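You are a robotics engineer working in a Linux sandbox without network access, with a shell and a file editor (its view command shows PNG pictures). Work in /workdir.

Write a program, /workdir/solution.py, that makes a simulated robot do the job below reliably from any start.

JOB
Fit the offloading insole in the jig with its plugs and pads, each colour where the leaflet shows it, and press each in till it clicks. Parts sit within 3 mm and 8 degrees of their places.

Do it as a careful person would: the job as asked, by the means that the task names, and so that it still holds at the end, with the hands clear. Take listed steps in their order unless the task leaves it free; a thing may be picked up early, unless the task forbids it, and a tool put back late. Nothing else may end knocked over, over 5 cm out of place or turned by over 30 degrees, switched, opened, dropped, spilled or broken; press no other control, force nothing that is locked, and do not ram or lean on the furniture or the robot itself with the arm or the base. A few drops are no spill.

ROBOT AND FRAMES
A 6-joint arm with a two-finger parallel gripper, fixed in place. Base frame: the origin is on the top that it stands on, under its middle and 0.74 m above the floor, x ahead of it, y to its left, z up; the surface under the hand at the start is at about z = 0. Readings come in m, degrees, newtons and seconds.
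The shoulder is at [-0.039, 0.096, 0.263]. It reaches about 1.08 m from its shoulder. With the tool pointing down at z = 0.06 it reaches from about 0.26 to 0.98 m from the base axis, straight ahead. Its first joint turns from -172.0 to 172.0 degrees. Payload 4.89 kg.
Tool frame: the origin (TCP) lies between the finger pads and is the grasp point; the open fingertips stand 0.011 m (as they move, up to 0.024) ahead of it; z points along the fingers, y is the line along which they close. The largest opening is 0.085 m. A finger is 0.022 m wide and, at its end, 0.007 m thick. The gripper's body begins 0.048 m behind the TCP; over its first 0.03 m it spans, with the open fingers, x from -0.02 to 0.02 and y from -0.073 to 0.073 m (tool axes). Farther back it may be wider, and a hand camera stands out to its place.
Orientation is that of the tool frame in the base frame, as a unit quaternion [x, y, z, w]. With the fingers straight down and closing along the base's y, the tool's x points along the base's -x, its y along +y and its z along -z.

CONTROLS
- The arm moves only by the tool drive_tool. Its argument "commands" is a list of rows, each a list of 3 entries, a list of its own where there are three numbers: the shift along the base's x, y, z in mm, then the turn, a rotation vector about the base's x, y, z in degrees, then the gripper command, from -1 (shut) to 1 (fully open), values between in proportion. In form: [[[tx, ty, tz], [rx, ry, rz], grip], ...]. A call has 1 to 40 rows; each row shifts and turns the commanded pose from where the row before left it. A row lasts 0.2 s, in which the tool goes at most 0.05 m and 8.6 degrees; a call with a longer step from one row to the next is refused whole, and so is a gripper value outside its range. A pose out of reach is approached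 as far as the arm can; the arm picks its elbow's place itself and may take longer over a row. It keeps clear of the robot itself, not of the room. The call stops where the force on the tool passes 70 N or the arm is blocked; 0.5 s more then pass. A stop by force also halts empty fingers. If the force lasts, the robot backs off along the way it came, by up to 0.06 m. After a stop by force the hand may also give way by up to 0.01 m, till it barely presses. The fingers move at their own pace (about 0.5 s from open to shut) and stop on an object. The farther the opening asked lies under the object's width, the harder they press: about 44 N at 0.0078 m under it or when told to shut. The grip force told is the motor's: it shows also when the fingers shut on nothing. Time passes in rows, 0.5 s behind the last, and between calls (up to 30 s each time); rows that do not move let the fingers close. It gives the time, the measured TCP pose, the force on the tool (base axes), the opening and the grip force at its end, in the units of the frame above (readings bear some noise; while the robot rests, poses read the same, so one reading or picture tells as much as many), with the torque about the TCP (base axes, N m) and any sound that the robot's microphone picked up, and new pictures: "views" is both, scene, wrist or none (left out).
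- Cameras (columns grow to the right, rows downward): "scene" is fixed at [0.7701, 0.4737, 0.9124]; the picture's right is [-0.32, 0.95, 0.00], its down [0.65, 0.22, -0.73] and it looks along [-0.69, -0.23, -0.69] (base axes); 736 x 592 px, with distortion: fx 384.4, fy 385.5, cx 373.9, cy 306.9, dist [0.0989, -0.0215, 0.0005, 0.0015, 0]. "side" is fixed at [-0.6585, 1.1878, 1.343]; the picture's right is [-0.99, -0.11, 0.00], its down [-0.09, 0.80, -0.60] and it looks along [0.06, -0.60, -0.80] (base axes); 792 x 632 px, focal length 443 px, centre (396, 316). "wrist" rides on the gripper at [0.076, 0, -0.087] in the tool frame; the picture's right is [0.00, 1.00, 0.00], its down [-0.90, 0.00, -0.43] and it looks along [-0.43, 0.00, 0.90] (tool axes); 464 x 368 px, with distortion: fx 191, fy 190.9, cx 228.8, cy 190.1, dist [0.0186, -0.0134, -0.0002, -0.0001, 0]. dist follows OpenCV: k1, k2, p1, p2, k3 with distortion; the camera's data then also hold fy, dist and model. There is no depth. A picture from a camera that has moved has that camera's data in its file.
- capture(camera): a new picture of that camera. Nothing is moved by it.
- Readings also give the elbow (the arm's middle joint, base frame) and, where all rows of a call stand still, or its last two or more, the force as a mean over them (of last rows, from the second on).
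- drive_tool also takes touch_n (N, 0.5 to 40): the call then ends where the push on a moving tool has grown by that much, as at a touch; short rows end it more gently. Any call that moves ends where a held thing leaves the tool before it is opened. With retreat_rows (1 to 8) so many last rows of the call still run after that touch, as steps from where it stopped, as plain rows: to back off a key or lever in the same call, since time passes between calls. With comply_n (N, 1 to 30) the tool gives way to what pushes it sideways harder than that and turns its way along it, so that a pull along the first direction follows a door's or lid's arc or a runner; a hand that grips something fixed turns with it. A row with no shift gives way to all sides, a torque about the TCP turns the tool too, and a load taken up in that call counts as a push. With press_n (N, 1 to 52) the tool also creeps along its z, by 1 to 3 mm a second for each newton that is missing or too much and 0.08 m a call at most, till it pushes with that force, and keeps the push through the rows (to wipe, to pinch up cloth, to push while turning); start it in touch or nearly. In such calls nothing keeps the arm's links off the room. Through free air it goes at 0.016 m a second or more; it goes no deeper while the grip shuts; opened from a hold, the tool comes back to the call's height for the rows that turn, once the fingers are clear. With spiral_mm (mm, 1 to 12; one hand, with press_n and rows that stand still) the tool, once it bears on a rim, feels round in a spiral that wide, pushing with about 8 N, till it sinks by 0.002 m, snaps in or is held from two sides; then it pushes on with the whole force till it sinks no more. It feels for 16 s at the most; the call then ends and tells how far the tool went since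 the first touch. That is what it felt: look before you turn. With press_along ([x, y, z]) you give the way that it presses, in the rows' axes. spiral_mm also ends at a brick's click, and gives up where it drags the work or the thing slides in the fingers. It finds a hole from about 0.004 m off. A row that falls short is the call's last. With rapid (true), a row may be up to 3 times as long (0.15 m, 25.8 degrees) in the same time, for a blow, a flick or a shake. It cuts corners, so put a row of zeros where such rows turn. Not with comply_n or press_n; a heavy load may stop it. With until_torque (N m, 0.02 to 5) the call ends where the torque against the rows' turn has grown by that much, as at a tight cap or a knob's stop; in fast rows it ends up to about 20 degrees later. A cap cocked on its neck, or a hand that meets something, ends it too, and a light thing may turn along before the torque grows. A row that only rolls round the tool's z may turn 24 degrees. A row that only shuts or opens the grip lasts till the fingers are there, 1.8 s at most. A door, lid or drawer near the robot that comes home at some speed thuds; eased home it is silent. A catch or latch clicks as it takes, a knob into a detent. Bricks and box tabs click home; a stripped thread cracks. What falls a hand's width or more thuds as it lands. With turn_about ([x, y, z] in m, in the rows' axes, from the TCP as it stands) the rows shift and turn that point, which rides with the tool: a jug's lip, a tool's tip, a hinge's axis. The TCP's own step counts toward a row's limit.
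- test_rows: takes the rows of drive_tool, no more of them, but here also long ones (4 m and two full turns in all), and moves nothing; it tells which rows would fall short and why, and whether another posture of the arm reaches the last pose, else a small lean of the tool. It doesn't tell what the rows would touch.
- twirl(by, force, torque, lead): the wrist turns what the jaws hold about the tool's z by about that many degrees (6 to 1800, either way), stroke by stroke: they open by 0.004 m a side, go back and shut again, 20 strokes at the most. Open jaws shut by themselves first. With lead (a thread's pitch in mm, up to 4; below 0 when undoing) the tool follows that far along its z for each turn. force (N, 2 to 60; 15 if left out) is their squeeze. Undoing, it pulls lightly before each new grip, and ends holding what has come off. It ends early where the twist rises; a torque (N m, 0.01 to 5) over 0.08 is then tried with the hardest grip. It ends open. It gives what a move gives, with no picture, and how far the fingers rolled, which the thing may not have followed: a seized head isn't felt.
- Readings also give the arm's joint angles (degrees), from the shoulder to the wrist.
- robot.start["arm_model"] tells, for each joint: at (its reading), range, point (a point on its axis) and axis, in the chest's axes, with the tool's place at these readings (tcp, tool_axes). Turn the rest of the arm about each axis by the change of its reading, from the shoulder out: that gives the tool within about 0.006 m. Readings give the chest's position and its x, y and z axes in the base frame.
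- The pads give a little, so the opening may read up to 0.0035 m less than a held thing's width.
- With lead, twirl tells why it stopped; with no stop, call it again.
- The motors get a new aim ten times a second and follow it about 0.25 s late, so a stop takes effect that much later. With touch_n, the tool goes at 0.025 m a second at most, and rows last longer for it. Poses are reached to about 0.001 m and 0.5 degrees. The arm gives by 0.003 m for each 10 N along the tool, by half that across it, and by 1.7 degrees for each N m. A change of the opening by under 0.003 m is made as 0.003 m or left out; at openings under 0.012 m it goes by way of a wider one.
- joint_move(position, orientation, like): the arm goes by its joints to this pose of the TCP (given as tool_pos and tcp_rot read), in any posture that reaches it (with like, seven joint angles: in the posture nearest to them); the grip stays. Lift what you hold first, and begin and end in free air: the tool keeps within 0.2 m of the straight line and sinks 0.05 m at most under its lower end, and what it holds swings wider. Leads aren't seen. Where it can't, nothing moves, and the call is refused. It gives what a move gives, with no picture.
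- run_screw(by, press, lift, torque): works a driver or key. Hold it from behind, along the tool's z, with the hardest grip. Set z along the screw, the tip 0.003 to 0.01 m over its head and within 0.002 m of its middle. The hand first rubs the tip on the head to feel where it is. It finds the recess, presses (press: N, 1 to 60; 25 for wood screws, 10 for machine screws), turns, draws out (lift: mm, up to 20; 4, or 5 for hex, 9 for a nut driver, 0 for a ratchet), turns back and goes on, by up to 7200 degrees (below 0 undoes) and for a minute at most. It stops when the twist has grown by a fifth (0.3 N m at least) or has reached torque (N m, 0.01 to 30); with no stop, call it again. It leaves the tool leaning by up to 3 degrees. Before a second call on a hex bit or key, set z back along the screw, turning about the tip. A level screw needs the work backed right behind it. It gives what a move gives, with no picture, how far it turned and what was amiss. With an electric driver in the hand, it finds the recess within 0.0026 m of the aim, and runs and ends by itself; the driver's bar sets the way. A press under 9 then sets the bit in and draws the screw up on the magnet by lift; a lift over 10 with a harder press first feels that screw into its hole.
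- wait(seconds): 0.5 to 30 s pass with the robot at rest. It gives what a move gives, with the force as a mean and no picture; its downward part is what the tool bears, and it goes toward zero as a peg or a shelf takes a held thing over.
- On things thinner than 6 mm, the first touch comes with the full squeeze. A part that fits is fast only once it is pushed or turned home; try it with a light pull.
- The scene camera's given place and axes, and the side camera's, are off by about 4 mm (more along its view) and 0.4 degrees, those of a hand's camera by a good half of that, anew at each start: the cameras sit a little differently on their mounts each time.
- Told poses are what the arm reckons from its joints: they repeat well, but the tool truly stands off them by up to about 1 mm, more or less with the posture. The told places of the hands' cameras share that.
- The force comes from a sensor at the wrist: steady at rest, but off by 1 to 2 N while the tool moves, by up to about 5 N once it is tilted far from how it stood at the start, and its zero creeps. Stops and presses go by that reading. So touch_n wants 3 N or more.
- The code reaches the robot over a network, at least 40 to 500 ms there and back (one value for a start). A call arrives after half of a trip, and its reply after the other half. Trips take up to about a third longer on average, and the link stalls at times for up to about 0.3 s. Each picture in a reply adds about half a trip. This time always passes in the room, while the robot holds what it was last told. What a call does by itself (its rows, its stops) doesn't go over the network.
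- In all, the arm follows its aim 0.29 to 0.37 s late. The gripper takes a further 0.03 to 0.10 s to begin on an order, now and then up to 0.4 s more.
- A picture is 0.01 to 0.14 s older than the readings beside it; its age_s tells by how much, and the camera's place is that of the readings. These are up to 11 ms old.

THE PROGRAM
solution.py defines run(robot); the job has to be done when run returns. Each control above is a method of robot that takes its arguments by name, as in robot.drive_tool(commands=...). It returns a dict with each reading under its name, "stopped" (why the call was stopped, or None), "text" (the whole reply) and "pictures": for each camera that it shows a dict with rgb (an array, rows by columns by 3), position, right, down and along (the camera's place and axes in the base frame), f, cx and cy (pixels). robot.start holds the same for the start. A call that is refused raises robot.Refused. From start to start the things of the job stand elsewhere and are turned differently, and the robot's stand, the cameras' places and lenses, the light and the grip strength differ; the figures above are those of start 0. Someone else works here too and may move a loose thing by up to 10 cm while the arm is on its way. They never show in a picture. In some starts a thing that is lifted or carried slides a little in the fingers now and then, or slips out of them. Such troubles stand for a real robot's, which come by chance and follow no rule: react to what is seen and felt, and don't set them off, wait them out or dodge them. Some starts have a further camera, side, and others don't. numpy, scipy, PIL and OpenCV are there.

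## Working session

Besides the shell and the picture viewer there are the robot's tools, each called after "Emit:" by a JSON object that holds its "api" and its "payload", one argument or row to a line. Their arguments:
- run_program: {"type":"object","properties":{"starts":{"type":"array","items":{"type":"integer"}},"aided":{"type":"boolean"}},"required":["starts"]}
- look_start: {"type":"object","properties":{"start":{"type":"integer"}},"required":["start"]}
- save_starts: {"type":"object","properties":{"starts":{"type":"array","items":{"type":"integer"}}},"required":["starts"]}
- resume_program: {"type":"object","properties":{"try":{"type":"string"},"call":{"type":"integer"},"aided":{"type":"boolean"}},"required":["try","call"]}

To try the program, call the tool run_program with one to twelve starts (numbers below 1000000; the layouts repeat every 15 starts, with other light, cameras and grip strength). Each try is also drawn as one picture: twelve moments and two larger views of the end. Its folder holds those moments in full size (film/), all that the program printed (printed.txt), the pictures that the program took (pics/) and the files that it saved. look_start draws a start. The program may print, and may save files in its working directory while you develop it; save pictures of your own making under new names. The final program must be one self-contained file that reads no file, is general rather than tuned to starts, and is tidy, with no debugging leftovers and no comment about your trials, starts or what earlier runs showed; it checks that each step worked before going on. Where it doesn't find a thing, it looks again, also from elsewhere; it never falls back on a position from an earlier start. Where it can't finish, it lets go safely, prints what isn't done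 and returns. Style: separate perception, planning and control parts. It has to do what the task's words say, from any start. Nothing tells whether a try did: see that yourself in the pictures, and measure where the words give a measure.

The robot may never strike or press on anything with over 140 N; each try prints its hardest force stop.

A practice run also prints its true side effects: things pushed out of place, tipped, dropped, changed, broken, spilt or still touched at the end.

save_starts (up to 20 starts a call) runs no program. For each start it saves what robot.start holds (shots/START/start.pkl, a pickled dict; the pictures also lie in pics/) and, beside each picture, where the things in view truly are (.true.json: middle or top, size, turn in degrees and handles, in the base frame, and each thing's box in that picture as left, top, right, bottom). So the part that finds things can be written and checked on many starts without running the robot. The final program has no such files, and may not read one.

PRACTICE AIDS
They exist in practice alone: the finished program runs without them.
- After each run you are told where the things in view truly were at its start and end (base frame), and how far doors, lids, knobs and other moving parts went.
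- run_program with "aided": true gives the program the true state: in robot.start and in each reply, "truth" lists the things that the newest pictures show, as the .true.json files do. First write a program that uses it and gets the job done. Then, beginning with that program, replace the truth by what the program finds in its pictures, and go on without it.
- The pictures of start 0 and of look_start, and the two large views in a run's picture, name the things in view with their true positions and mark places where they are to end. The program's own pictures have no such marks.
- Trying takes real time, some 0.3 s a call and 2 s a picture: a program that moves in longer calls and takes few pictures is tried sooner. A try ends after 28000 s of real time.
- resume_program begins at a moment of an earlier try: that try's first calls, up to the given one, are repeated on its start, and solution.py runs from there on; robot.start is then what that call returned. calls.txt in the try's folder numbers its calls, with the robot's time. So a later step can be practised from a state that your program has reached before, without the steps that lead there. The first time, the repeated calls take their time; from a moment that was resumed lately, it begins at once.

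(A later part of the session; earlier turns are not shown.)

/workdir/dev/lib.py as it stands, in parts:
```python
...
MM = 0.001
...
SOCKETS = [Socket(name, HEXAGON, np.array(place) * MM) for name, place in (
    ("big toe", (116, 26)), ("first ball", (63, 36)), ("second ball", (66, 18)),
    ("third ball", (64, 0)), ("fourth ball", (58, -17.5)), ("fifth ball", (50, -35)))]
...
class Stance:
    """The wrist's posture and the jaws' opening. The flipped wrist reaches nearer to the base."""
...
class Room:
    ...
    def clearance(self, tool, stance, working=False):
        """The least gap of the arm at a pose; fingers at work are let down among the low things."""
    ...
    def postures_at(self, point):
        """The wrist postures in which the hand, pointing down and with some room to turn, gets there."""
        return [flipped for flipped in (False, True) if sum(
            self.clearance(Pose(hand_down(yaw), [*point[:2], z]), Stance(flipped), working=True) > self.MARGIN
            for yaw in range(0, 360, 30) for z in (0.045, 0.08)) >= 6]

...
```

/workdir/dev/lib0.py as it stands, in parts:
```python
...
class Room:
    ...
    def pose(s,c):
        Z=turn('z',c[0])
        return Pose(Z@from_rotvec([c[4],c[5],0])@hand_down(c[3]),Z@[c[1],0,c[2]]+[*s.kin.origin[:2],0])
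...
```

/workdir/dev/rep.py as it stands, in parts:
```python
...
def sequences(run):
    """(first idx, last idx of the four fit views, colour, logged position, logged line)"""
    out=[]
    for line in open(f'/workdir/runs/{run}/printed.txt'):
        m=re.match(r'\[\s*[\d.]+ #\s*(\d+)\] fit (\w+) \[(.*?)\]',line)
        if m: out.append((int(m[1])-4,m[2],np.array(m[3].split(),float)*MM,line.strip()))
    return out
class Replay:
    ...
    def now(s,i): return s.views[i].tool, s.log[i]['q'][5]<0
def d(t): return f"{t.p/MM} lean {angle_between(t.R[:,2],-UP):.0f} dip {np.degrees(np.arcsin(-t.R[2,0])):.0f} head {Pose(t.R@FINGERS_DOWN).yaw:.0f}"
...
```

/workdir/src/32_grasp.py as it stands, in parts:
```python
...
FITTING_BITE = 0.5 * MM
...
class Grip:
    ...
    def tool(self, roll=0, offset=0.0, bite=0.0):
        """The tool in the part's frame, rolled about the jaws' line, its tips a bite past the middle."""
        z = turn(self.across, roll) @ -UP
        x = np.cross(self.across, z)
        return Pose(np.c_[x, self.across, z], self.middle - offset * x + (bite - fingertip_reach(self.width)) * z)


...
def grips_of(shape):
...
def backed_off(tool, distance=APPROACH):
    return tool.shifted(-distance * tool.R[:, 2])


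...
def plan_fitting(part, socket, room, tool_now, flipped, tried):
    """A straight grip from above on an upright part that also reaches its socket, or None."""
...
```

```bash
cd /workdir; cat src/28_parts.py; cat dev/rep.py; cat dev/t11.py; cat dev/mock.py
```

```text
# ======================================================================================
# Perception: loose parts
# ======================================================================================

LYING_HEIGHT = 0.013


@dataclass(eq=False)
class Sighting:
    """A patch that may be a loose part; doubt grows as its size departs from the part's."""
    colour: str
    position: np.ndarray
    doubt: float = 0.0
    blob: Blob = None


def well_seen(view, points):
    """Whether points appear clear of the hand, near enough and steeply enough to tell a part."""
    sight = points - view.camera.p
    distance = np.linalg.norm(sight, axis=-1)
    return view.look_up(points, view.rgb)[1] & (distance < 0.5) & (-sight[..., 2] > 0.6 * distance)


def sight_parts(view, palette, hidden):
    sightings = []
    for colour, shape in SHAPE_OF.items():
        for blob in find_blobs(view, palette, colour, hidden):
            position = view.on_plane([blob.pixel], LYING_HEIGHT)[0]
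            sight = position - view.camera.p
            facing = unit(sight) @ view.camera.R[:, 2]
            size = blob.area * (sight @ sight) * facing ** 3 / view.focal.prod() / shape.area
            span = np.linalg.norm(view.on_plane(blob.hull, LYING_HEIGHT) - position, axis=1).max()
            if 0.25 < size < 2.4 and span < 1.5 * shape.radius + 5 * MM and well_seen(view, position[None])[0]:
                sightings.append(Sighting(colour, position, abs(np.log(size)), blob))
    return sightings


def triangulate(blobs):
    """The point nearest to the lines of sight of some blobs."""
    weight, pull = 1e-3 * np.outer(UP, UP), 1e-3 * LYING_HEIGHT * UP
    for blob in blobs:
        ray = blob.view.rays([blob.pixel])[0]
        across = np.eye(3) - np.outer(ray, ray)
        weight, pull = weight + across, pull + across @ blob.view.camera.p
    return np.linalg.solve(weight, pull)


def resting_ways(shape):
    """Rough attitudes, each with its turn about the vertical left open: upright first."""
    bearings = np.arange(0, 360 / shape.symmetry, 30 if shape.flat_top else 90)
    tilts = (35, 90) if shape.flat_top else (30, 90, 155)
    ways = [np.eye(3)] + [turn("x", tilt) @ turn("z", b) for tilt in tilts for b in bearings]
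    if shape.flat_top:
        return ways
    return [way @ shortest_turn(shape.long_axis, [1, 0, 0]) for way in ways + [turn("x", 180)]]


def fit_part(shape, outlines):
    """The pose that explains a part's outlines best, however it lies, and its mismatch."""
    middle = triangulate([outline.blob for outline in outlines])
    free = belief([30, 30, 30, 60, 60, 60])

    def posed(R):
        return Pose(R, middle - R @ (shape.centroid + [0, 0, shape.height / 2]))

    def roughness(pose):
        return sum(np.abs(outline.errors(shape, pose)[0] * outline.sigma).mean() for outline in outlines)

    fits = []
    for way in resting_ways(shape):
        start = min((posed(turn("z", yaw) @ way) for yaw in range(0, 360, 20)), key=roughness)
        fits.append(fit_shape(shape, outlines, start, free, 8))
    fits.sort(key=lambda fit: fit.misfit)
    poses = [fit_shape(shape, outlines, fit.pose, free, 20).pose for fit in fits[:3]]
    poses.append(fit_shape(shape, outlines, shape.overturned(poses[0]), free, 20).pose)
    pose = min(poses, key=lambda pose: mismatch(shape, outlines, pose))
    if shape.flat_top and pose.tilt > 90:
        pose = shape.overturned(pose)
    if pose.tilt < 0.6 * np.degrees(np.arcsin(BOARD_TOP / 2 / shape.radius)):
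        pose = settle(shape, outlines, pose)
    return pose, mismatch(shape, outlines, pose)


def nearest_floor(height):
    return min((0, BOARD_TOP, JIG_TOP, INSOLE_TOP), key=lambda floor: abs(floor - height))


def mismatch(shape, outlines, pose):
    """How badly a pose suits the outlines, each allowed a small shift, and the surface below."""
    leeway = belief([0.5, 0.5, 0.5, 0.1, 0.1, 0.1])
    misfit = np.mean([fit_shape(shape, [outline], pose, leeway, 4).misfit for outline in outlines])
    lowest = pose(shape.points)[:, 2].min()
    return misfit + min(0.15 * ((lowest - nearest_floor(lowest)) / MM) ** 2, 0.6) + 0.05 * (pose.tilt > 120)


def settle(shape, outlines, pose):
    """Refits a part that lies flat, drawn towards the height of the nearest surface."""
    floor = nearest_floor(pose.p[2])
    pose = fit_shape(shape, outlines, level([*pose.p[:2], floor], pose.yaw), belief([30, 30, 30, 0.01, 0.01, 60])).pose
    return level(pose.p + UP * np.clip(floor - pose.p[2], -MM, MM) / 2, pose.yaw)


def right_way_up(shape, pose, outline):
    """Evidence (above 0: for) that a flat-topped part has its ends as in the pose and not swapped.

    The underside's chamfer is twice as wide as the top's bevel, which shows in the shading
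    across each edge that faces the camera.
    """
    view = outline.view
    pose = fit_shape(shape, [outline], pose, belief([1, 1, 1, 1, 1, 2])).pose
    steps = np.arange(-2.5, 12, 0.5)
    profiles = []
    for (a, b), (z, end) in itertools.product(zip(shape.outline, np.roll(shape.outline, -1, axis=0)),
                                              ((shape.WALL_TOP, 1), (shape.LEAD_IN, -1))):
        rim = at_height(np.linspace(a, b, 12)[2:-2], z)
        outward = np.r_[unit([b[1] - a[1], a[0] - b[0]]), 0]
        if unit(view.camera.p - pose(rim[4])) @ pose.R @ unit(outward + end * UP) < 0.45:
            continue
        pixels = view.project(pose(rim))
        along = unit(pixels[-1] - pixels[0])
        across = (view.project(pose(rim + (end * UP - outward) * MM)) - pixels).mean(axis=0)
        across -= (across @ along) * along
        widths = np.linalg.norm(across) / MM * np.array([shape.BEVEL, shape.LEAD_IN])[::end]
        if widths.max() > 2.5:
            at = steps[steps < widths.max() + 3]
            profile = view.sample(pixels[:, None] + at[:, None] * unit(across)).mean(axis=0)
            profiles.append((at, profile, widths))
    if not profiles:
        return 0.0
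    errors = np.array([[[band_error(at, profile, width, blur) for width in widths]
                        for at, profile, widths in profiles] for blur in (0.6, 0.8, 1.05, 1.35)])
    kept, swapped = errors.sum(axis=1).min(axis=0) + 10 * len(profiles)
    return float(np.log(swapped / kept))


def band_error(at, profile, width, blur):
    """What is left of a profile after fitting a blurred band of this width between two surfaces."""
    errors = []
    for shift in (-0.4, -0.2, 0, 0.2, 0.4):
        edges = [0.5 + 0.5 * np.tanh(0.85 * (at - shift - place) / blur) for place in (0, width)]
        terms = np.stack([np.ones_like(at), at, *edges], axis=1)
        errors.append(np.square(profile - terms @ np.linalg.lstsq(terms, profile, rcond=None)[0]).sum())
    return min(errors)


def rim_mask(view, insole):
    """The pixels on or next to the insole's edge and the rims of its pockets."""
    mask = view.fill([])
    for polygon in [INSOLE_EDGE] + [socket.rim for socket in SOCKETS]:
        cv2.polylines(mask, [np.int32(np.round(view.project(insole(at_height(polygon, 0)))))], True, 1, 4)
    return mask


def fit_held(view, shape, hold, clutter=0):
    """A held part's pose in the tool's frame from its outline, or None if it isn't about as expected."""
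    hidden, expected = view.hand_mask(1) | clutter, view.tool @ hold
    prior = belief([1.2, 0.5, 0.2, 0.2, 0.4, 2.5], view.tool.R)
    best, most = None, 5
    for shift in (0, -1.5 * MM, 1.5 * MM):
        pose, matched = expected.shifted(shift * view.tool.R[:, 0]), 0
        for _ in range(3):
            hull = cv2.convexHull(np.float32(view.project(pose(shape.points))))[:, 0]
            outline = Outline(Blob(view, "", hull.mean(axis=0), 0.0, hull), hidden)
            if len(outline.points) <= 5:
                break
            pose = fit_shape(shape, [outline], pose, prior, 8, expected).pose
            error, slope = outline.errors(shape, pose)
            endways = np.abs(slope[:, :3] @ view.tool.R[:, 0]) > np.abs(slope[:, :3] @ view.tool.R[:, 1]) / 2
            matched = np.sum(endways & (np.abs(error * outline.sigma) < 0.6))
        if matched > most:
            best, most = view.tool.inv() @ pose, matched + 2
    return best


class Terrain:
    """The heights round a part: table, boards, the jig and other parts, but not the part itself."""

    REACH, CELL, CLUTTER = 0.09, 1 * MM, 0.04

    def __init__(self, target, others, palette, insole, centre):
        view = target.blob.view
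        self.low = centre[:2] - self.REACH
        grid = raster(self.low, centre[:2] + self.REACH, self.CELL, BOARD_TOP)
        labels, known = view.look_up(grid, palette.label(view))
        bare = labels == palette.index("table")
        known &= bare | (labels == palette.index("wood"))
        known &= view.look_up(grid, view.fill([view.on_plane(target.blob.hull, LYING_HEIGHT)], 2))[0] == 0
        known = ndimage.binary_erosion(known & bare) | ndimage.binary_erosion(known & ~bare)
        nearest = ndimage.distance_transform_edt(~known, return_distances=False, return_indices=True)
        heights = np.float32(np.where(bare[tuple(nearest)], 0, BOARD_TOP))
        paint(heights, insole(at_height(JIG, 0)), self.low, self.CELL, JIG_TOP)
        paint(heights, insole(at_height(INSOLE_EDGE * [1.06, 1.15], 0)), self.low, self.CELL, INSOLE_TOP)
        for blob in (other.blob for other in others if other.blob):
            paint(heights, blob.view.on_plane(blob.hull, LYING_HEIGHT), self.low, self.CELL, self.CLUTTER)
        self.heights = cv2.dilate(heights, cv2.getStructuringElement(cv2.MORPH_ELLIPSE, (5, 5)))

    def under(self, points):
        cells = np.clip(np.round((points[..., :2] - self.low) / self.CELL).astype(int), 0, min(self.heights.shape) - 1)
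        return self.heights[cells[..., 1], cells[..., 0]]


@dataclass
class Part:
    """A loose part as measured from close by."""
    colour: str
    shape: Shape
    pose: Pose
    terrain: Terrain
    way_up_known: bool

    @property
    def position(self):
        return self.pose(self.shape.centre)

    @property
    def upright(self):
        return self.way_up_known and self.pose.tilt < 1


def free_spots(view, palette, insole):
    """Points with bare table or bare board all round them, where a part can be put down."""
    disc = raster([-0.05, -0.05], [0.051, 0.051], 0.01)
    disc = disc[np.linalg.norm(disc, axis=-1) < 0.052]
    places = [(x, 0.14, 0, "table") for x in (-0.1, -0.05, 0, 0.05, 0.1)]
    places += [(side * x, y, BOARD_TOP, "wood") for side in (-1, 1) for x in (0.25, 0.31, 0.37)
               for y in (-0.04, 0.01, 0.06, 0.11)]
    spots = []
    for x, y, z, surface in places:
        spot = insole([x, y, z - INSOLE_TOP])
        labels, in_sight = view.look_up(spot + disc, palette.label(view))
        if in_sight.all() and np.mean(labels == palette.index(surface)) > 0.85:
            spots.append(spot)
    return spots


def find_heaps(view, palette, insole):
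    """Posts (x, y, radius, height) that cover the cloth lying behind the boards."""
    cell = 0.01
    grid = insole(raster([-0.7, 0.2], [0.7, 0.5], cell, 0.01))
    cloth = view.look_up(grid, palette.mask(view, "blue"))[0] & well_seen(view, grid)
    cloth = ndimage.binary_opening(ndimage.binary_closing(cloth, np.ones((3, 3))), np.ones((4, 4)))
    heights = np.minimum(0.02 + 1.5 * cell * ndimage.distance_transform_edt(cloth), 0.11)
    posts = np.dstack([grid[..., :2], np.full(cloth.shape, cell), heights])
    return posts[::2, ::2][cloth[::2, ::2]]
"""replays measure sequences of logged runs"""
from rl import *
import re,glob,os,json
def sequences(run):
    """(first idx, last idx of the four fit views, colour, logged position, logged line)"""
    out=[]
    for line in open(f'/workdir/runs/{run}/printed.txt'):
        m=re.match(r'\[\s*[\d.]+ #\s*(\d+)\] fit (\w+) \[(.*?)\]',line)
        if m: out.append((int(m[1])-4,m[2],np.array(m[3].split(),float)*MM,line.strip()))
    return out
class Replay:
    def __init__(s,run):
        s.run=run; s.log,s.views,s.pal,s.insole=load(run); n=int(run.split('start')[1])
        f=f'/workdir/shots/{n}/start.pkl'
        s.start=pickle.load(open(f if os.path.exists(f) else f'/workdir/shots/{n%15}/start.pkl','rb'))
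        s.room=Room(Kinematics(s.start)); s.room.insole=s.insole
        m=re.search(r'leaflet \(array\(\[(.*?)\]\), np.float64\((.*?)\)',open(f'/workdir/runs/{run}/printed.txt').read())
        s.room.leaflet=level(np.array(m[1].split(','),float)*MM,float(m[2])); s.room.leaflet_play=3*MM
        class A: room=s.room
        s.scout=Scout(A); s.scout.palette=s.pal
        for i,(l,v) in enumerate(zip(s.log,s.views)):
            if i<5: v.camera=v.told@(s.views[6].told.inv()@s.views[6].camera)
            if l['tag'] in('measure_insole','survey') and 0<i<14:
                s.scout.spots+=free_spots(v,s.pal,s.insole)
                if l['tag']=='survey':
                    s.scout.note(v); s.room.heaps=np.vstack([s.room.heaps,find_heaps(v,s.pal,s.insole)])
    def outlines(s,i,colour,pos): return outlines_of(s.views[i:i+4],s.pal,colour,pos)
    def part(s,i,colour,pos):
        o=s.outlines(i,colour,pos); sh=SHAPE_OF[colour]; pose,mis=fit_part(sh,o)
        fresh=s.scout.note(s.views[i]); t=min((f for f in fresh if f.colour==colour),key=lambda f:np.linalg.norm(f.position-pos))
        s.scout.keep([x for x in s.scout.sightings if x is not t])
        return Part(colour,sh,pose,Terrain(t,s.scout.sightings,s.pal,s.insole,pose.p),True),mis
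    def now(s,i): return s.views[i].tool, s.log[i]['q'][5]<0
def d(t): return f"{t.p/MM} lean {angle_between(t.R[:,2],-UP):.0f} dip {np.degrees(np.arcsin(-t.R[2,0])):.0f} head {Pose(t.R@FINGERS_DOWN).yaw:.0f}"
def show_terrain(part,view=None,out='/workdir/pics/v.png'):
    t=part.terrain; im=cv2.applyColorMap(np.uint8(np.clip(t.heights/0.025,0,1)*255),cv2.COLORMAP_VIRIDIS)
    im=cv2.resize(im,None,fx=4,fy=4,interpolation=cv2.INTER_NEAREST)
    h=cv2.convexHull(np.float32((part.pose(part.shape.points)[:,:2]-t.low)/t.CELL*4+2)); cv2.polylines(im,[np.int32(h)],True,(0,0,255),1)
    if view is not None:
        g=raster(t.low,t.low+2*t.REACH,t.CELL/4,BOARD_TOP)[:im.shape[0],:im.shape[1]]
        o=view.sample(view.project(g))[...,::-1].clip(0,255).astype(np.uint8); im=np.hstack([im[:o.shape[0]],o])
    im=im[::-1]
    if out: cv2.imwrite(out,im)
    return im
from rep import *
R=Replay('016_start10'); ims=[]
for i,c,p,line in sequences(R.run):
    if i in (10,32):
        part,mis=R.part(i,c,p); print(line); g=awkward_grasps(part); print(len(g),[(round(o[0],1),d(part.pose@o[1])) for o in g[:3]])
        for o in g[:40]:
            pick=part.pose@o[1]; print(round(o[0],1),d(pick),[round(R.room.clearance(pick,Stance(f,o[2]+2*o[3]),True),3) for f in (0,1)])
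        ims.append(show_terrain(part,R.views[i],None))
R=Replay('016_start1')
for i,c,p,line in sequences(R.run):
    if i in (122,):
        part,mis=R.part(i,c,p); ims.append(show_terrain(part,R.views[i],None))
cv2.imwrite('/workdir/pics/v.png',cv2.resize(np.vstack([m[:716,:1432] for m in ims]),None,fx=.6,fy=.6))
"""offline room for a saved start"""
import sys,json,glob,pickle; sys.path.insert(0,'/workdir/dev')
from rl import *
def things(n):
    out={}
    for f in glob.glob(f'/workdir/shots/{n}/pics/*.true.json'):
        for t in json.load(open(f))['things']: out[(t['name'],tuple(t['centre']))]=t
    return list(out.values())
def room_of(n):
    start=pickle.load(open(f'/workdir/shots/{n}/start.pkl','rb'))
    room=Room(Kinematics(start)); T={t['name']:t for t in things(n)}
    if 'offloading insole' in T:
        t=T['offloading insole']; room.insole=level([*t['centre'][:2],INSOLE_TOP],t['yaw'])
    else: return start,None,None,None
    v=View(start['pictures']['wrist']); tool=Pose(Rotation.from_quat(start['tcp_rot']).as_matrix(),start['tool_pos'])
    l=T.get('insole leaflet'); leaf=l and level([*l['centre'][:2],0],l['yaw'])@Pose(p=[0,-.0984,0])
    return start,room,tool.inv()@v.told,leaf
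```

```bash
cd /workdir; cat src/20_see.py src/22_fit.py; cat dev/debug.py
```

```text
# ======================================================================================
# Perception: pictures and colours
# ======================================================================================

def raster(low, high, cell, z=0.0):
    """A level grid of points, rows along y and columns along x."""
    x, y = np.meshgrid(np.arange(low[0], high[0], cell), np.arange(low[1], high[1], cell))
    return np.stack([x, y, np.full_like(x, z)], -1)


def paint(canvas, polygon, low, cell, value):
    """Fills a polygon, given in metres, on the image of a raster."""
    cv2.fillPoly(canvas, [np.round((polygon[:, :2] - low) / cell * 16).astype(np.int32)], value, shift=4)


class View:
    """One picture with its camera; for the hand camera also the tool's pose and opening."""

    def __init__(self, picture):
        self.rgb = np.asarray(picture["rgb"], np.float32)
        axes = np.array([picture["right"], picture["down"], picture["along"]]).T
        self.told = Pose(Rotation.from_matrix(axes).as_matrix(), picture["position"])
        self.camera = self.told
        self.focal = np.array([picture["f"], picture.get("fy", picture["f"])])
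        self.centre = np.array([picture["cx"], picture["cy"]])
        self.dist = np.array(picture.get("dist", [0] * 5), float)
        self.size = np.array(self.rgb.shape[1::-1])
        self.tool = None
        self.opening = None
        self.labels = None

    def project(self, points, camera=None):
        """Pixels of points; those behind the camera or far off its axis land far outside."""
        camera = camera or self.camera
        q = (np.asarray(points, float) - camera.p) @ camera.R
        xy = q[..., :2] / np.maximum(q[..., 2:], 1e-4)
        x, y = xy[..., 0], xy[..., 1]
        k1, k2, p1, p2, k3 = self.dist
        r2 = np.minimum(x * x + y * y, 2.5)
        scale = 1 + r2 * (k1 + r2 * (k2 + r2 * k3))
        skew = 2 * (p1 * np.clip(y, -2, 2) + p2 * np.clip(x, -2, 2))
        return np.stack([x * (scale + skew) + p2 * r2, y * (scale + skew) + p1 * r2], -1) * self.focal + self.centre

    def rays(self, pixels):
        K = np.array([[self.focal[0], 0, self.centre[0]], [0, self.focal[1], self.centre[1]], [0, 0, 1]])
        xy = cv2.undistortPoints(np.array(pixels, float).reshape(-1, 1, 2), K, self.dist).reshape(-1, 2)
        return unit(np.c_[xy, np.ones(len(xy))]) @ self.camera.R.T

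    def on_plane(self, pixels, plane):
        """Where the pixels' rays meet the xy plane of a pose, or a level plane at a height."""
        plane = plane if isinstance(plane, Pose) else Pose(p=[0, 0, plane])
        rays, normal = self.rays(pixels), plane.R[:, 2]
        return self.camera.p + rays * ((plane.p - self.camera.p) @ normal / (rays @ normal))[:, None]

    def inside(self, pixels, margin=2):
        return ((pixels >= margin) & (pixels <= self.size - 1 - margin)).all(axis=-1)

    def sample(self, pixels, image=None, method=cv2.INTER_CUBIC):
        image = self.rgb if image is None else image
        grid = np.clip(np.atleast_2d(pixels), -9, 9999).astype(np.float32)
        values = cv2.remap(image, grid if grid.ndim == 3 else grid[None], None, method,
                           borderMode=cv2.BORDER_REPLICATE)
        return values if grid.ndim == 3 else values[0]

    def fill(self, solids, grow=0):
        """Mask of the pixels covered by convex solids, each given by its corners."""
        mask = np.zeros(self.rgb.shape[:2], np.uint8)
        for corners in solids:
            ahead = corners[(corners - self.camera.p) @ self.camera.R[:, 2] > 0.005]
            if len(ahead) > 2:
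                hull = cv2.convexHull(np.clip(self.project(ahead), -5000, 5000).astype(np.float32))
                cv2.fillConvexPoly(mask, np.round(hull * 16).astype(np.int32), 1, shift=4)
        return cv2.dilate(mask, np.ones((2 * grow + 1,) * 2, np.uint8))

    def hand_mask(self, grow=3):
        if self.tool is None:
            return self.fill([])
        return self.fill([self.tool(solid) for solid in hand_solids(self.opening)], grow)

    def look_up(self, points, image, method=cv2.INTER_NEAREST):
        """An image's values where points appear, and whether each is in sight beside the hand."""
        pixels = self.project(points)
        in_sight = self.inside(pixels) & (self.sample(pixels, self.hand_mask(), cv2.INTER_NEAREST) == 0)
        return self.sample(pixels, image, method), in_sight


class Palette:
    """Names each pixel's colour, in any shade, given what the insole looks like in this light."""

    NAMES = [*TINTS, "dark"]

    def __init__(self, white):
        self.white = np.asarray(white, float)
        samples, names = [], []
        for index, (name, (red, blue, brightness)) in enumerate(TINTS.items()):
            for shade in np.geomspace(0.1, 1.45 if name in SHAPE_OF else 1.9, 110):
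                for depth in (0.88, 1.0, 1.12):
                    depth *= 1 + 0.12 * max(0.0, -np.log(shade))
                    tint = np.exp(depth * np.array([red, 0, blue]))
                    samples.append(np.minimum(self.white * tint / tint.max() * brightness * shade, 255))
                    names.append(index)
        cells = np.stack(np.meshgrid(*[np.arange(2.0, 256, 4)] * 3, indexing="ij"), -1).reshape(-1, 3)
        table = np.array(names, np.uint8)[cKDTree(self._hue_space(np.array(samples))).query(self._hue_space(cells))[1]]
        table[cells.max(axis=1) < 30] = self.index("dark")
        table[cells.min(axis=1) > 240] = self.index("table")
        self.table = table.reshape(64, 64, 64)

    @staticmethod
    def _hue_space(rgb):
        logs = np.log(rgb + 8)
        grey = logs.mean(axis=-1, keepdims=True)
        return logs - 0.6 * grey

    def index(self, name):
        return self.NAMES.index(name)

    def label(self, view):
        if view.labels is None:
            cells = np.clip(cv2.GaussianBlur(view.rgb, (0, 0), 0.7), 0, 255).astype(np.uint8) >> 2
            view.labels = self.table[cells[..., 0], cells[..., 1], cells[..., 2]]
        return view.labels

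    def mask(self, view, colour):
        mask = (self.label(view) == self.index(colour)).astype(np.uint8)
        return cv2.morphologyEx(mask, cv2.MORPH_OPEN, np.ones((3, 3), np.uint8))

# ======================================================================================
# Perception: outlines and pose fitting
# ======================================================================================

@dataclass
class Blob:
    """A connected patch of one colour."""
    view: View
    colour: str
    pixel: np.ndarray
    area: float
    hull: np.ndarray


def find_blobs(view, palette, colour, hidden=None, least=10):
    mask = palette.mask(view, colour)
    if hidden is not None:
        mask[hidden > 0] = 0
    count, regions, stats, centres = cv2.connectedComponentsWithStats(mask)
    blobs = []
    for k in range(1, count):
        if stats[k, cv2.CC_STAT_AREA] >= least:
            hull = cv2.convexHull(np.argwhere(regions == k)[:, ::-1].astype(np.float32))[:, 0]
            blobs.append(Blob(view, colour, centres[k], float(stats[k, cv2.CC_STAT_AREA]), hull))
    return blobs


def along_polygon(polygon, spacing):
    """Evenly spaced points round an anticlockwise polygon, and their outward normals."""
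    closed = np.vstack([polygon, polygon[:1]])
    run = np.r_[0, np.cumsum(np.linalg.norm(np.diff(closed, axis=0), axis=1))]
    at = np.linspace(0, run[-1], max(12, int(run[-1] / spacing)), endpoint=False)
    point = lambda s: np.c_[np.interp(s % run[-1], run, closed[:, 0]), np.interp(s % run[-1], run, closed[:, 1])]
    tangent = unit(point(at + 1.5 * spacing) - point(at - 1.5 * spacing))
    return point(at), np.c_[tangent[:, 1], -tangent[:, 0]]


class Outline:
    """A blob's border to a fraction of a pixel, with the uncertainty of each point."""

    def __init__(self, blob, hidden=None):
        self.view = view = blob.view
        self.blob = blob
        points, normals = along_polygon(blob.hull, 1.3)
        points = points + 0.5 * normals
        for _ in range(2):
            offset, sigma = self._cross(points, normals)
            points = points + offset[:, None] * normals
        keep = (sigma < 1.0) & view.inside(points, 4)
        if hidden is not None:
            keep &= view.sample(points, hidden, cv2.INTER_NEAREST) == 0
        self.points, self.sigma = points[keep], sigma[keep]
        self.seen = keep.mean()

    def _cross(self, points, normals):
        """Where the part's colour is half mixed with what lies behind, whatever the shading."""
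        steps = np.arange(-3.0, 3.01, 0.25)
        profile = self.view.sample(points[:, None] + steps[None, :, None] * normals[:, None])
        inner, outer = profile[:, 2:6].mean(axis=1), profile[:, -4:].mean(axis=1)
        spread = 9 * np.eye(3) + 0.04 * inner[:, :, None] * inner[:, None] + 0.005 * outer[:, :, None] * outer[:, None]
        weights = np.linalg.solve(spread, (outer - inner)[..., None])[..., 0]
        contrast = np.maximum((weights * (outer - inner)).sum(axis=1), 1e-6)
        mix = np.einsum("nsc,nc->ns", profile - inner[:, None], weights) / contrast[:, None] - 0.5
        rises = (mix[:, :-1] <= 0) & (mix[:, 1:] > 0)
        k, rows = np.argmin(np.where(rises, np.abs(steps[:-1] + 0.125), 9), axis=1), np.arange(len(points))
        offset = steps[k] - 0.25 * mix[rows, k] / np.maximum(mix[rows, k + 1] - mix[rows, k], 1e-6)
        found = rises[rows, k] & (np.abs(offset) < 2)
        return np.where(found, offset, 0), np.where(found, np.hypot(0.12, 1.2 / np.sqrt(contrast)), 9)

    def errors(self, shape, pose):
        """Distances (in sigmas) of the border from the shape's silhouette, and their gradient."""
        corners = pose(shape.points)
        pixels = self.view.project(corners)
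        first = cv2.convexHull(pixels.astype(np.float32), returnPoints=False)[:, 0]
        second = np.roll(first, -1)
        edge = pixels[second] - pixels[first]
        length = np.maximum(np.hypot(edge[:, 0], edge[:, 1]), 1e-6)
        normal = np.c_[edge[:, 1], -edge[:, 0]] / length[:, None]
        beyond = self.points @ normal.T - (pixels[first] * normal).sum(axis=1)
        k = np.argmax(beyond, axis=1)
        share = np.clip(((self.points - pixels[first[k]]) * edge[k]).sum(axis=1) / length[k] ** 2, 0, 1)[:, None]
        places = corners[first[k]] * (1 - share) + corners[second[k]] * share
        slope = pixel_slope(self.view, places, normal[k], pose.p)
        return beyond[np.arange(len(k)), k] / self.sigma, slope / self.sigma[:, None]


def pixel_slope(view, places, normals, pivot):
    """Pixels that points move along image normals for each mm and degree of a step about a pivot."""
    q = (places - view.camera.p) @ view.camera.R
    scaled = normals * view.focal / q[:, 2:]
    pull = np.c_[scaled, -(scaled * q[:, :2]).sum(axis=1) / q[:, 2]] @ view.camera.R.T
    return np.c_[pull * MM, np.radians(np.cross(places - pivot, pull))]


def belief(sigmas, axes=None):
    """Information matrix for a pose known to these mm and degrees along and about some axes."""
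    frame = np.kron(np.eye(2), np.eye(3) if axes is None else axes)
    return frame @ np.diag(1.0 / np.square(sigmas)) @ frame.T


@dataclass
class Fit:
    pose: Pose
    misfit: float
    information: np.ndarray


def fit_pose(errors, start, prior, rounds=12, expected=None):
    """Robust Gauss-Newton fit of a pose, held near the expected one by the prior information."""
    pose, expected = start, expected or start
    for k in range(rounds):
        error, slope = errors(pose)
        scale = max(1.5, 1.5 * np.median(np.abs(error))) if len(error) else 1.0
        weight = 0.25 / (1 + (error / scale) ** 2) / (scale / 1.5) ** 2
        information = (slope.T * weight) @ slope
        step = np.linalg.solve(information + prior + 1e-3 * np.eye(6),
                               slope.T @ (weight * error) - prior @ pose.step_from(expected))
        pose = pose.nudged(step / max(1.0, np.abs(step[:3]).max() / 8, np.abs(step[3:]).max() / 15))
        if np.abs(step).max() < 0.02:
            break
    misfit = float(np.mean(np.log1p((error / 1.5) ** 2))) if len(error) else 9.0
    return Fit(pose, misfit, information)


def fit_shape(shape, outlines, start, prior, rounds=12, expected=None):
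    def errors(pose):
        each = [outline.errors(shape, pose) for outline in outlines]
        return np.concatenate([e for e, _ in each]), np.vstack([s for _, s in each])
    return fit_pose(errors, start, prior, rounds, expected)


# ---- development tracing -----------------------------------------------------------
import pickle as _pickle, time as _time, traceback as _tb, sys as _sys
np.set_printoptions(precision=2, suppress=True, linewidth=200)
_LOG = []; _A = []
def _say(*a): print(f"[{_A[0].reading['time']:6.1f} #{len(_LOG):3d}]", *a)
def _wrap(owner, name, after):
    f = owner[name] if isinstance(owner, dict) else getattr(owner, name)
    def g(*a, **k):
        r = f(*a, **k); after(r, *a, **k); return r
    if isinstance(owner, dict): owner[name] = g
    else: setattr(owner, name, g)
G = globals()
_init = Arm.__init__
def _i(self, robot): _A.append(self); _init(self, robot)
Arm.__init__ = _i
_look = Arm.look
def _l(self):
    r = self.robot.capture(camera="wrist"); pic = r["pictures"]["wrist"]; v = self.hand_view(pic)
    _LOG.append(dict(tag=_sys._getframe(2 if _sys._getframe(1).f_code.co_name == 'view' else 1).f_code.co_name, pic=pic, p=v.tool.p, R=v.tool.R, w=v.opening, cam=(v.camera.R, v.camera.p), q=self.reading['joint angles'], truth=r.get('truth')))
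    return v
Arm.look = _l
_META = {}
def _cal(r, *a): _say('calibrate', (_A[0].mount @ r[0]).step_from(_A[0].mount), r[1].p / MM, round(r[1].yaw, 2)); _META['insole'] = (r[1].R, r[1].p)
_wrap(G, 'calibrate', _cal)
_wrap(G, 'insole_colour', lambda r, *a: (_say('white', r), _META.update(white=r)))
_wrap(G, 'search_insole', lambda r, *a: _say('search', round(r[0], 2), r[1].p, round(r[1].yaw)))
_wrap(G, 'locate_leaflet', lambda r, *a: _say('leaflet', r and (r.p / MM, round(r.yaw, 1))))
_wrap(G, 'read_colours', lambda r, *a: _say('colours', r and list(r.values())[:6]))
_wrap(Scout, 'survey_boards', lambda r, s: _say('sightings', ' '.join(f"{x.colour}({x.position[0]:.3f},{x.position[1]:.3f})d{x.doubt:.1f}" for x in s.sightings), 'spots', len(s.spots), 'heaps', len(s.room.heaps)))
_wrap(G, 'fit_part', lambda r, sh, o: _say('fit', o[0].blob.colour, r[0](sh.centre) / MM, 'yaw %.1f tilt %.1f misfit %.2f low %.1f' % (r[0].yaw, r[0].tilt, r[1], r[0](sh.points)[:, 2].min() / MM)))
_wrap(G, 'right_way_up', lambda r, sh, p, o: _say('  way up %.2f at %.3f' % (r, np.linalg.norm(o.view.camera.p - p(sh.centre)))))
def _d(t): return f"{t.p/MM} lean {angle_between(t.R[:,2],-UP):.0f} dip {np.degrees(np.arcsin(-t.R[2,0])):.0f} head {Pose(t.R@FINGERS_DOWN).yaw:.0f}"
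_wrap(G, 'plan_fitting', lambda r, *a: r or _say('  no direct plan'))
_wrap(G, 'plan_moving', lambda r, part, *a: _say('  move', r and f"{_d(r.pick)} -> {_d(r.drop)} w {r.width/MM:.1f} open {r.stance.opening/MM:.1f} flipped {r.stance.flipped} hold {r.hold(part.shape.centre)/MM} result tilt {(r.drop@r.hold).tilt:.0f}"))
_wrap(G, 'fit_held', lambda r, v, sh, h, *a: (_say('  held', r and r.step_from(h)), _LOG[-1].update(hold=(h.R, h.p))))
_wrap(G, 'fit_insole', lambda r, v, g, *a, **k: _sys._getframe(2).f_code.co_name in ('aim', 'relocate_insole') and _say('  insole', r[0].pose.step_from(_A[0].room.insole), 'share %.2f' % r[1]))
def _aim(r, s, *a): _META['mouth'] = r; None
_wrap(Fitter, 'aim', _aim)
_wrap(Arm, 'drive', lambda r, s, *a, **k: _sys._getframe(2).f_code.co_name == 'enter' and _say('  entry', len(a[0]), s.tool.step_from(_META['mouth'])[[0,1,2,5]], s.reading['force'], s.reading['ft_torque']))
_wrap(Room, 'explore', lambda r, s, a, b, c: _say('  explore', r and len(r), a, b))
_wrap(Arm, 'accepts', lambda r, s, p: r or _say('  refused', _d(p[-1])))
_wrap(Arm, 'feel', lambda r, s, *a, **k: r and _say('  feel in', _sys._getframe(2).f_code.co_name, 'short %.1f' % (r / MM), s.reading['force']))
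_wrap(Arm, 'grip', lambda r, s, w: _sys._getframe(2).f_code.co_name == 'take' and _say('  grip asked %.1f reads %.1f force %.0f' % (w / MM, s.opening / MM, s.reading['finger_force'])))
def _rd(r, s, reading):
    h = [l for l in reading['text'].splitlines() if l.startswith('heard')]
    st = s.halted
    if h: _say('  ', h, reading['force'], 'z %.1f' % (reading['tool_pos'][2] / MM))
    if st and 'as much as was asked' not in st and 'sank and' not in st: _say('  STOP', st[:150], reading['tool_pos'], reading['joint angles'])
_wrap(Arm, 'read', _rd)
_sp = Arm.set_posture
def _s(self, f):
    if f != self.flipped: _say('flip to', f)
    _sp(self, f)
Arm.set_posture = _s
_run = run
def run(robot):
    t = _time.process_time()
    try: _run(robot)
    except Exception: print(_tb.format_exc())
    _say('end; cpu %.0f' % (_time.process_time() - t))
    _META.pop('mouth', None)
    for l in _LOG: l['meta'] = _META
    _pickle.dump(_LOG, open('log.pkl', 'wb'))
```

```bash
cd /workdir/dev; grep -nE "fit purple|no direct|move |wedge|flip|refused|STOP|explore" ../runs/016_start11/printed.txt | cut -c1-230 | head -40
cat > t12.py <<'E'
from rep import *
R=Replay('016_start11')
sock=[s for s in SOCKETS if s.name=='side wedge'][0]
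seq=[x for x in sequences(R.run) if x[1]=='purple']
for i,c,p,line in seq[-2:-1]:
    part,mis=R.part(i,c,p); print(line); now=R.now(i+3)
    mouth=sock.mouth(R.room.insole); print('mouth',mouth.p, R.room.postures_at(mouth.p), R.room.postures_at(p))
    narrow=min(g.width for g in grips_of(part.shape))
    for g in grips_of(part.shape):
        if g.firm and g.width<1.12*narrow:
            gr=g.tool(bite=FITTING_BITE)
            for f in (False,True):
                st=Stance(f,g.width+.01)
                print(round(g.width/MM,1),f,d(part.pose@gr),[round(R.room.clearance(t,st,True),3) for t in (part.pose@gr,backed_off(part.pose@gr),mouth@gr,backed_off(mouth@gr))])
    for f in (False,True): print(f, plan_fitting(part,sock,R.room,now[0],f,[]) is not None)
E
python3 t12.py
```

```text
8:[  47.8 # 10] flip to True
9:[  63.4 # 13]   explore 3 [  0.3   -0.05   0.05  20.08   5.15 -14.09] [  0.32  -0.11   0.06  20.14  15.5  -42.25]
18:[  86.0 # 19]   refused [ 327.23 -101.7    48.68] lean 45 dip 45 head -69
28:[ 133.8 # 22] flip to False
62:[ 298.9 # 43] flip to True
80:[ 415.1 # 60]   move [ 191.43 -437.28   26.35] lean 10 dip 10 head 108 -> [ 312.91 -213.49   30.4 ] lean 60 dip -60 head 108 w 15.6 open 25.6 flipped True hold [-3.    0.   21.76] result tilt 110
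82:[ 430.3 # 60]   STOP out of reach, approached as far as the arm can: row 10 (row 10: the arm would meet the robot's body; short by 0.02 m and 6.0 degrees) [0.2915, -0.2541, 0.0751] [-68.7, 10.4, 0.0, 149.6, 27.4, -92.6, 2.7]
84:[ 431.8 # 60]   STOP out of reach, approached as far as the arm can: row 1 (row 1: the arm would meet the robot's body; short by 0.024 m and 6.0 degrees) [0.2915, -0.2543, 0.075] [-68.7, 10.4, 0.0, 149.6, 27.4, -92.5, 2.6]
118:[ 638.0 # 85] flip to False
133:[ 718.1 # 97]   no direct plan
134:[ 718.1 # 97]   move [ 154.49 -876.73   34.12] lean 0 dip -0 head 17 -> [ 225.84 -728.64   34.07] lean 0 dip -0 head 17 w 35.7 open 45.7 flipped False hold [ 6.   -0.   20.57] result tilt 0
148:[ 799.0 #104] flip to True
149:[ 823.5 #108] fit purple [ 211.19 -253.93   13.81] yaw 152.4 tilt 3.8 misfit 0.58 low 7.8
150:[ 823.5 #108]   move [ 227.59 -266.66   34.49] lean 4 dip -0 head -38 -> [ 205.91 -392.12   26.17] lean 0 dip -0 head -38 w 18.7 open 28.7 flipped True hold [20.72 -1.33 20.67] result tilt 0
153:[ 865.8 #112] fit purple [ 189.03 -379.76    5.43] yaw 151.7 tilt 0.0 misfit 0.15 low -0.1
154:[ 865.8 #112]   no direct plan
155:[ 865.8 #112]   move [ 206.1  -391.58   25.1 ] lean 0 dip -0 head 142 -> [ 205.77 -392.32   25.17] lean 0 dip -0 head 142 w 18.7 open 28.7 flipped True hold [-20.72   1.33  19.67] result tilt 0
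158:[ 899.3 #116] fit purple [ 189.77 -379.03    5.51] yaw 150.2 tilt 0.0 misfit 0.28 low 0.0
159:[ 899.3 #116]   no direct plan
160:[ 899.3 #116]   move [ 206.51 -391.32   25.18] lean 0 dip -0 head 140 -> [ 205.44 -392.79   25.17] lean 0 dip -0 head 140 w 18.7 open 28.7 flipped True hold [-20.72   1.33  19.67] result tilt 0
162:[ 929.7 #120] fit purple [ 188.75 -380.1     5.49] yaw 149.4 tilt 0.0 misfit 0.27 low -0.0
163:[ 929.7 #120]   no direct plan
164:[ 929.7 #120]   move [ 205.32 -392.62   25.16] lean 0 dip -0 head 139 -> [ 205.27 -393.02   25.17] lean 0 dip -0 head 139 w 18.7 open 28.7 flipped True hold [-20.72   1.33  19.67] result tilt 0
167:[ 958.9 #124] fit purple [ 189.58 -379.43    5.53] yaw 148.2 tilt 0.0 misfit 0.25 low 0.0
168:[ 958.9 #124]   no direct plan
169:[ 958.9 #124]   move [ 205.88 -392.29   25.2 ] lean 0 dip -0 head 138 -> [ 205.01 -393.35   25.17] lean 0 dip -0 head 138 w 18.7 open 28.7 flipped True hold [-20.72   1.33  19.67] result tilt 0
172:[ 987.0 #128] fit purple [ 189.4  -378.68    5.54] yaw 146.6 tilt 0.0 misfit 0.27 low 0.0
173:[ 987.0 #128]   no direct plan
174:[ 987.0 #128]   move [ 205.33 -392.     25.21] lean 0 dip -0 head 136 -> [ 204.63 -393.82   25.17] lean 0 dip -0 head 136 w 18.7 open 28.7 flipped True hold [-20.72   1.33  19.67] result tilt 0
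176:[1015.1 #132] fit purple [ 189.   -379.96    5.45] yaw 146.0 tilt 0.0 misfit 0.25 low -0.0
177:[1015.1 #132]   no direct plan
178:[1015.1 #132]   move [ 204.8  -393.44   25.13] lean 0 dip -0 head 136 -> [ 204.49 -393.98   25.17] lean 0 dip -0 head 136 w 18.7 open 28.7 flipped True hold [-20.72   1.33  19.67] result tilt 0
180:[1043.0 #136] fit purple [ 189.97 -381.02    5.49] yaw 145.5 tilt 0.0 misfit 0.26 low -0.0
181:[1043.0 #136]   no direct plan
182:[1043.0 #136]   move [ 205.66 -394.62   25.16] lean 0 dip -0 head 135 -> [ 204.39 -394.1    25.17] lean 0 dip -0 head 135 w 18.7 open 28.7 flipped True hold [-20.72   1.33  19.67] result tilt 0
184:[1068.1 #139]   explore 3 [  0.13  -0.43   0.05 165.57   7.48  29.05] [  0.2   -0.41   0.08 -74.58 -43.38 -11.97]
185:[1078.4 #140] fit purple [ 189.45 -379.06    5.54] yaw 144.6 tilt 0.0 misfit 0.26 low 0.0
186:[1078.4 #140]   no direct plan
187:[1078.4 #140]   move [ 204.93 -392.9    25.21] lean 0 dip -0 head 135 -> [ 204.18 -394.34   25.17] lean 0 dip -0 head 135 w 18.7 open 28.7 flipped True hold [-20.72   1.33  19.67] result tilt 0
190:[1109.9 #144] fit purple [ 189.43 -380.75    5.52] yaw 144.1 tilt 0.0 misfit 0.26 low 0.0
[1216.0 #156] fit purple [ 189.47 -380.23    5.57] yaw 142.4 tilt 0.0 misfit 0.26 low 0.1
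mouth [ 0.35 -0.51  0.02] [False, True] [False, True]
18.7 False [ 204.4  -394.66   28.74] lean 0 dip -0 head 132 [np.float64(0.014), np.float64(0.043), np.float64(0.035), np.float64(0.035)]
18.7 True [ 204.4  -394.66   28.74] lean 0 dip -0 head 132 [np.float64(0.014), np.float64(0.043), np.float64(0.007), np.float64(0.002)]
18.7 False [ 204.4  -394.66   28.74] lean 0 dip -0 head -48 [np.float64(0.014), np.float64(0.043), np.float64(0.036), np.float64(0.066)]
18.7 True [ 204.4  -394.66   28.74] lean 0 dip -0 head -48 [np.float64(0.014), np.float64(0.043), np.float64(0.007), np.float64(0.002)]
False True
True False
```

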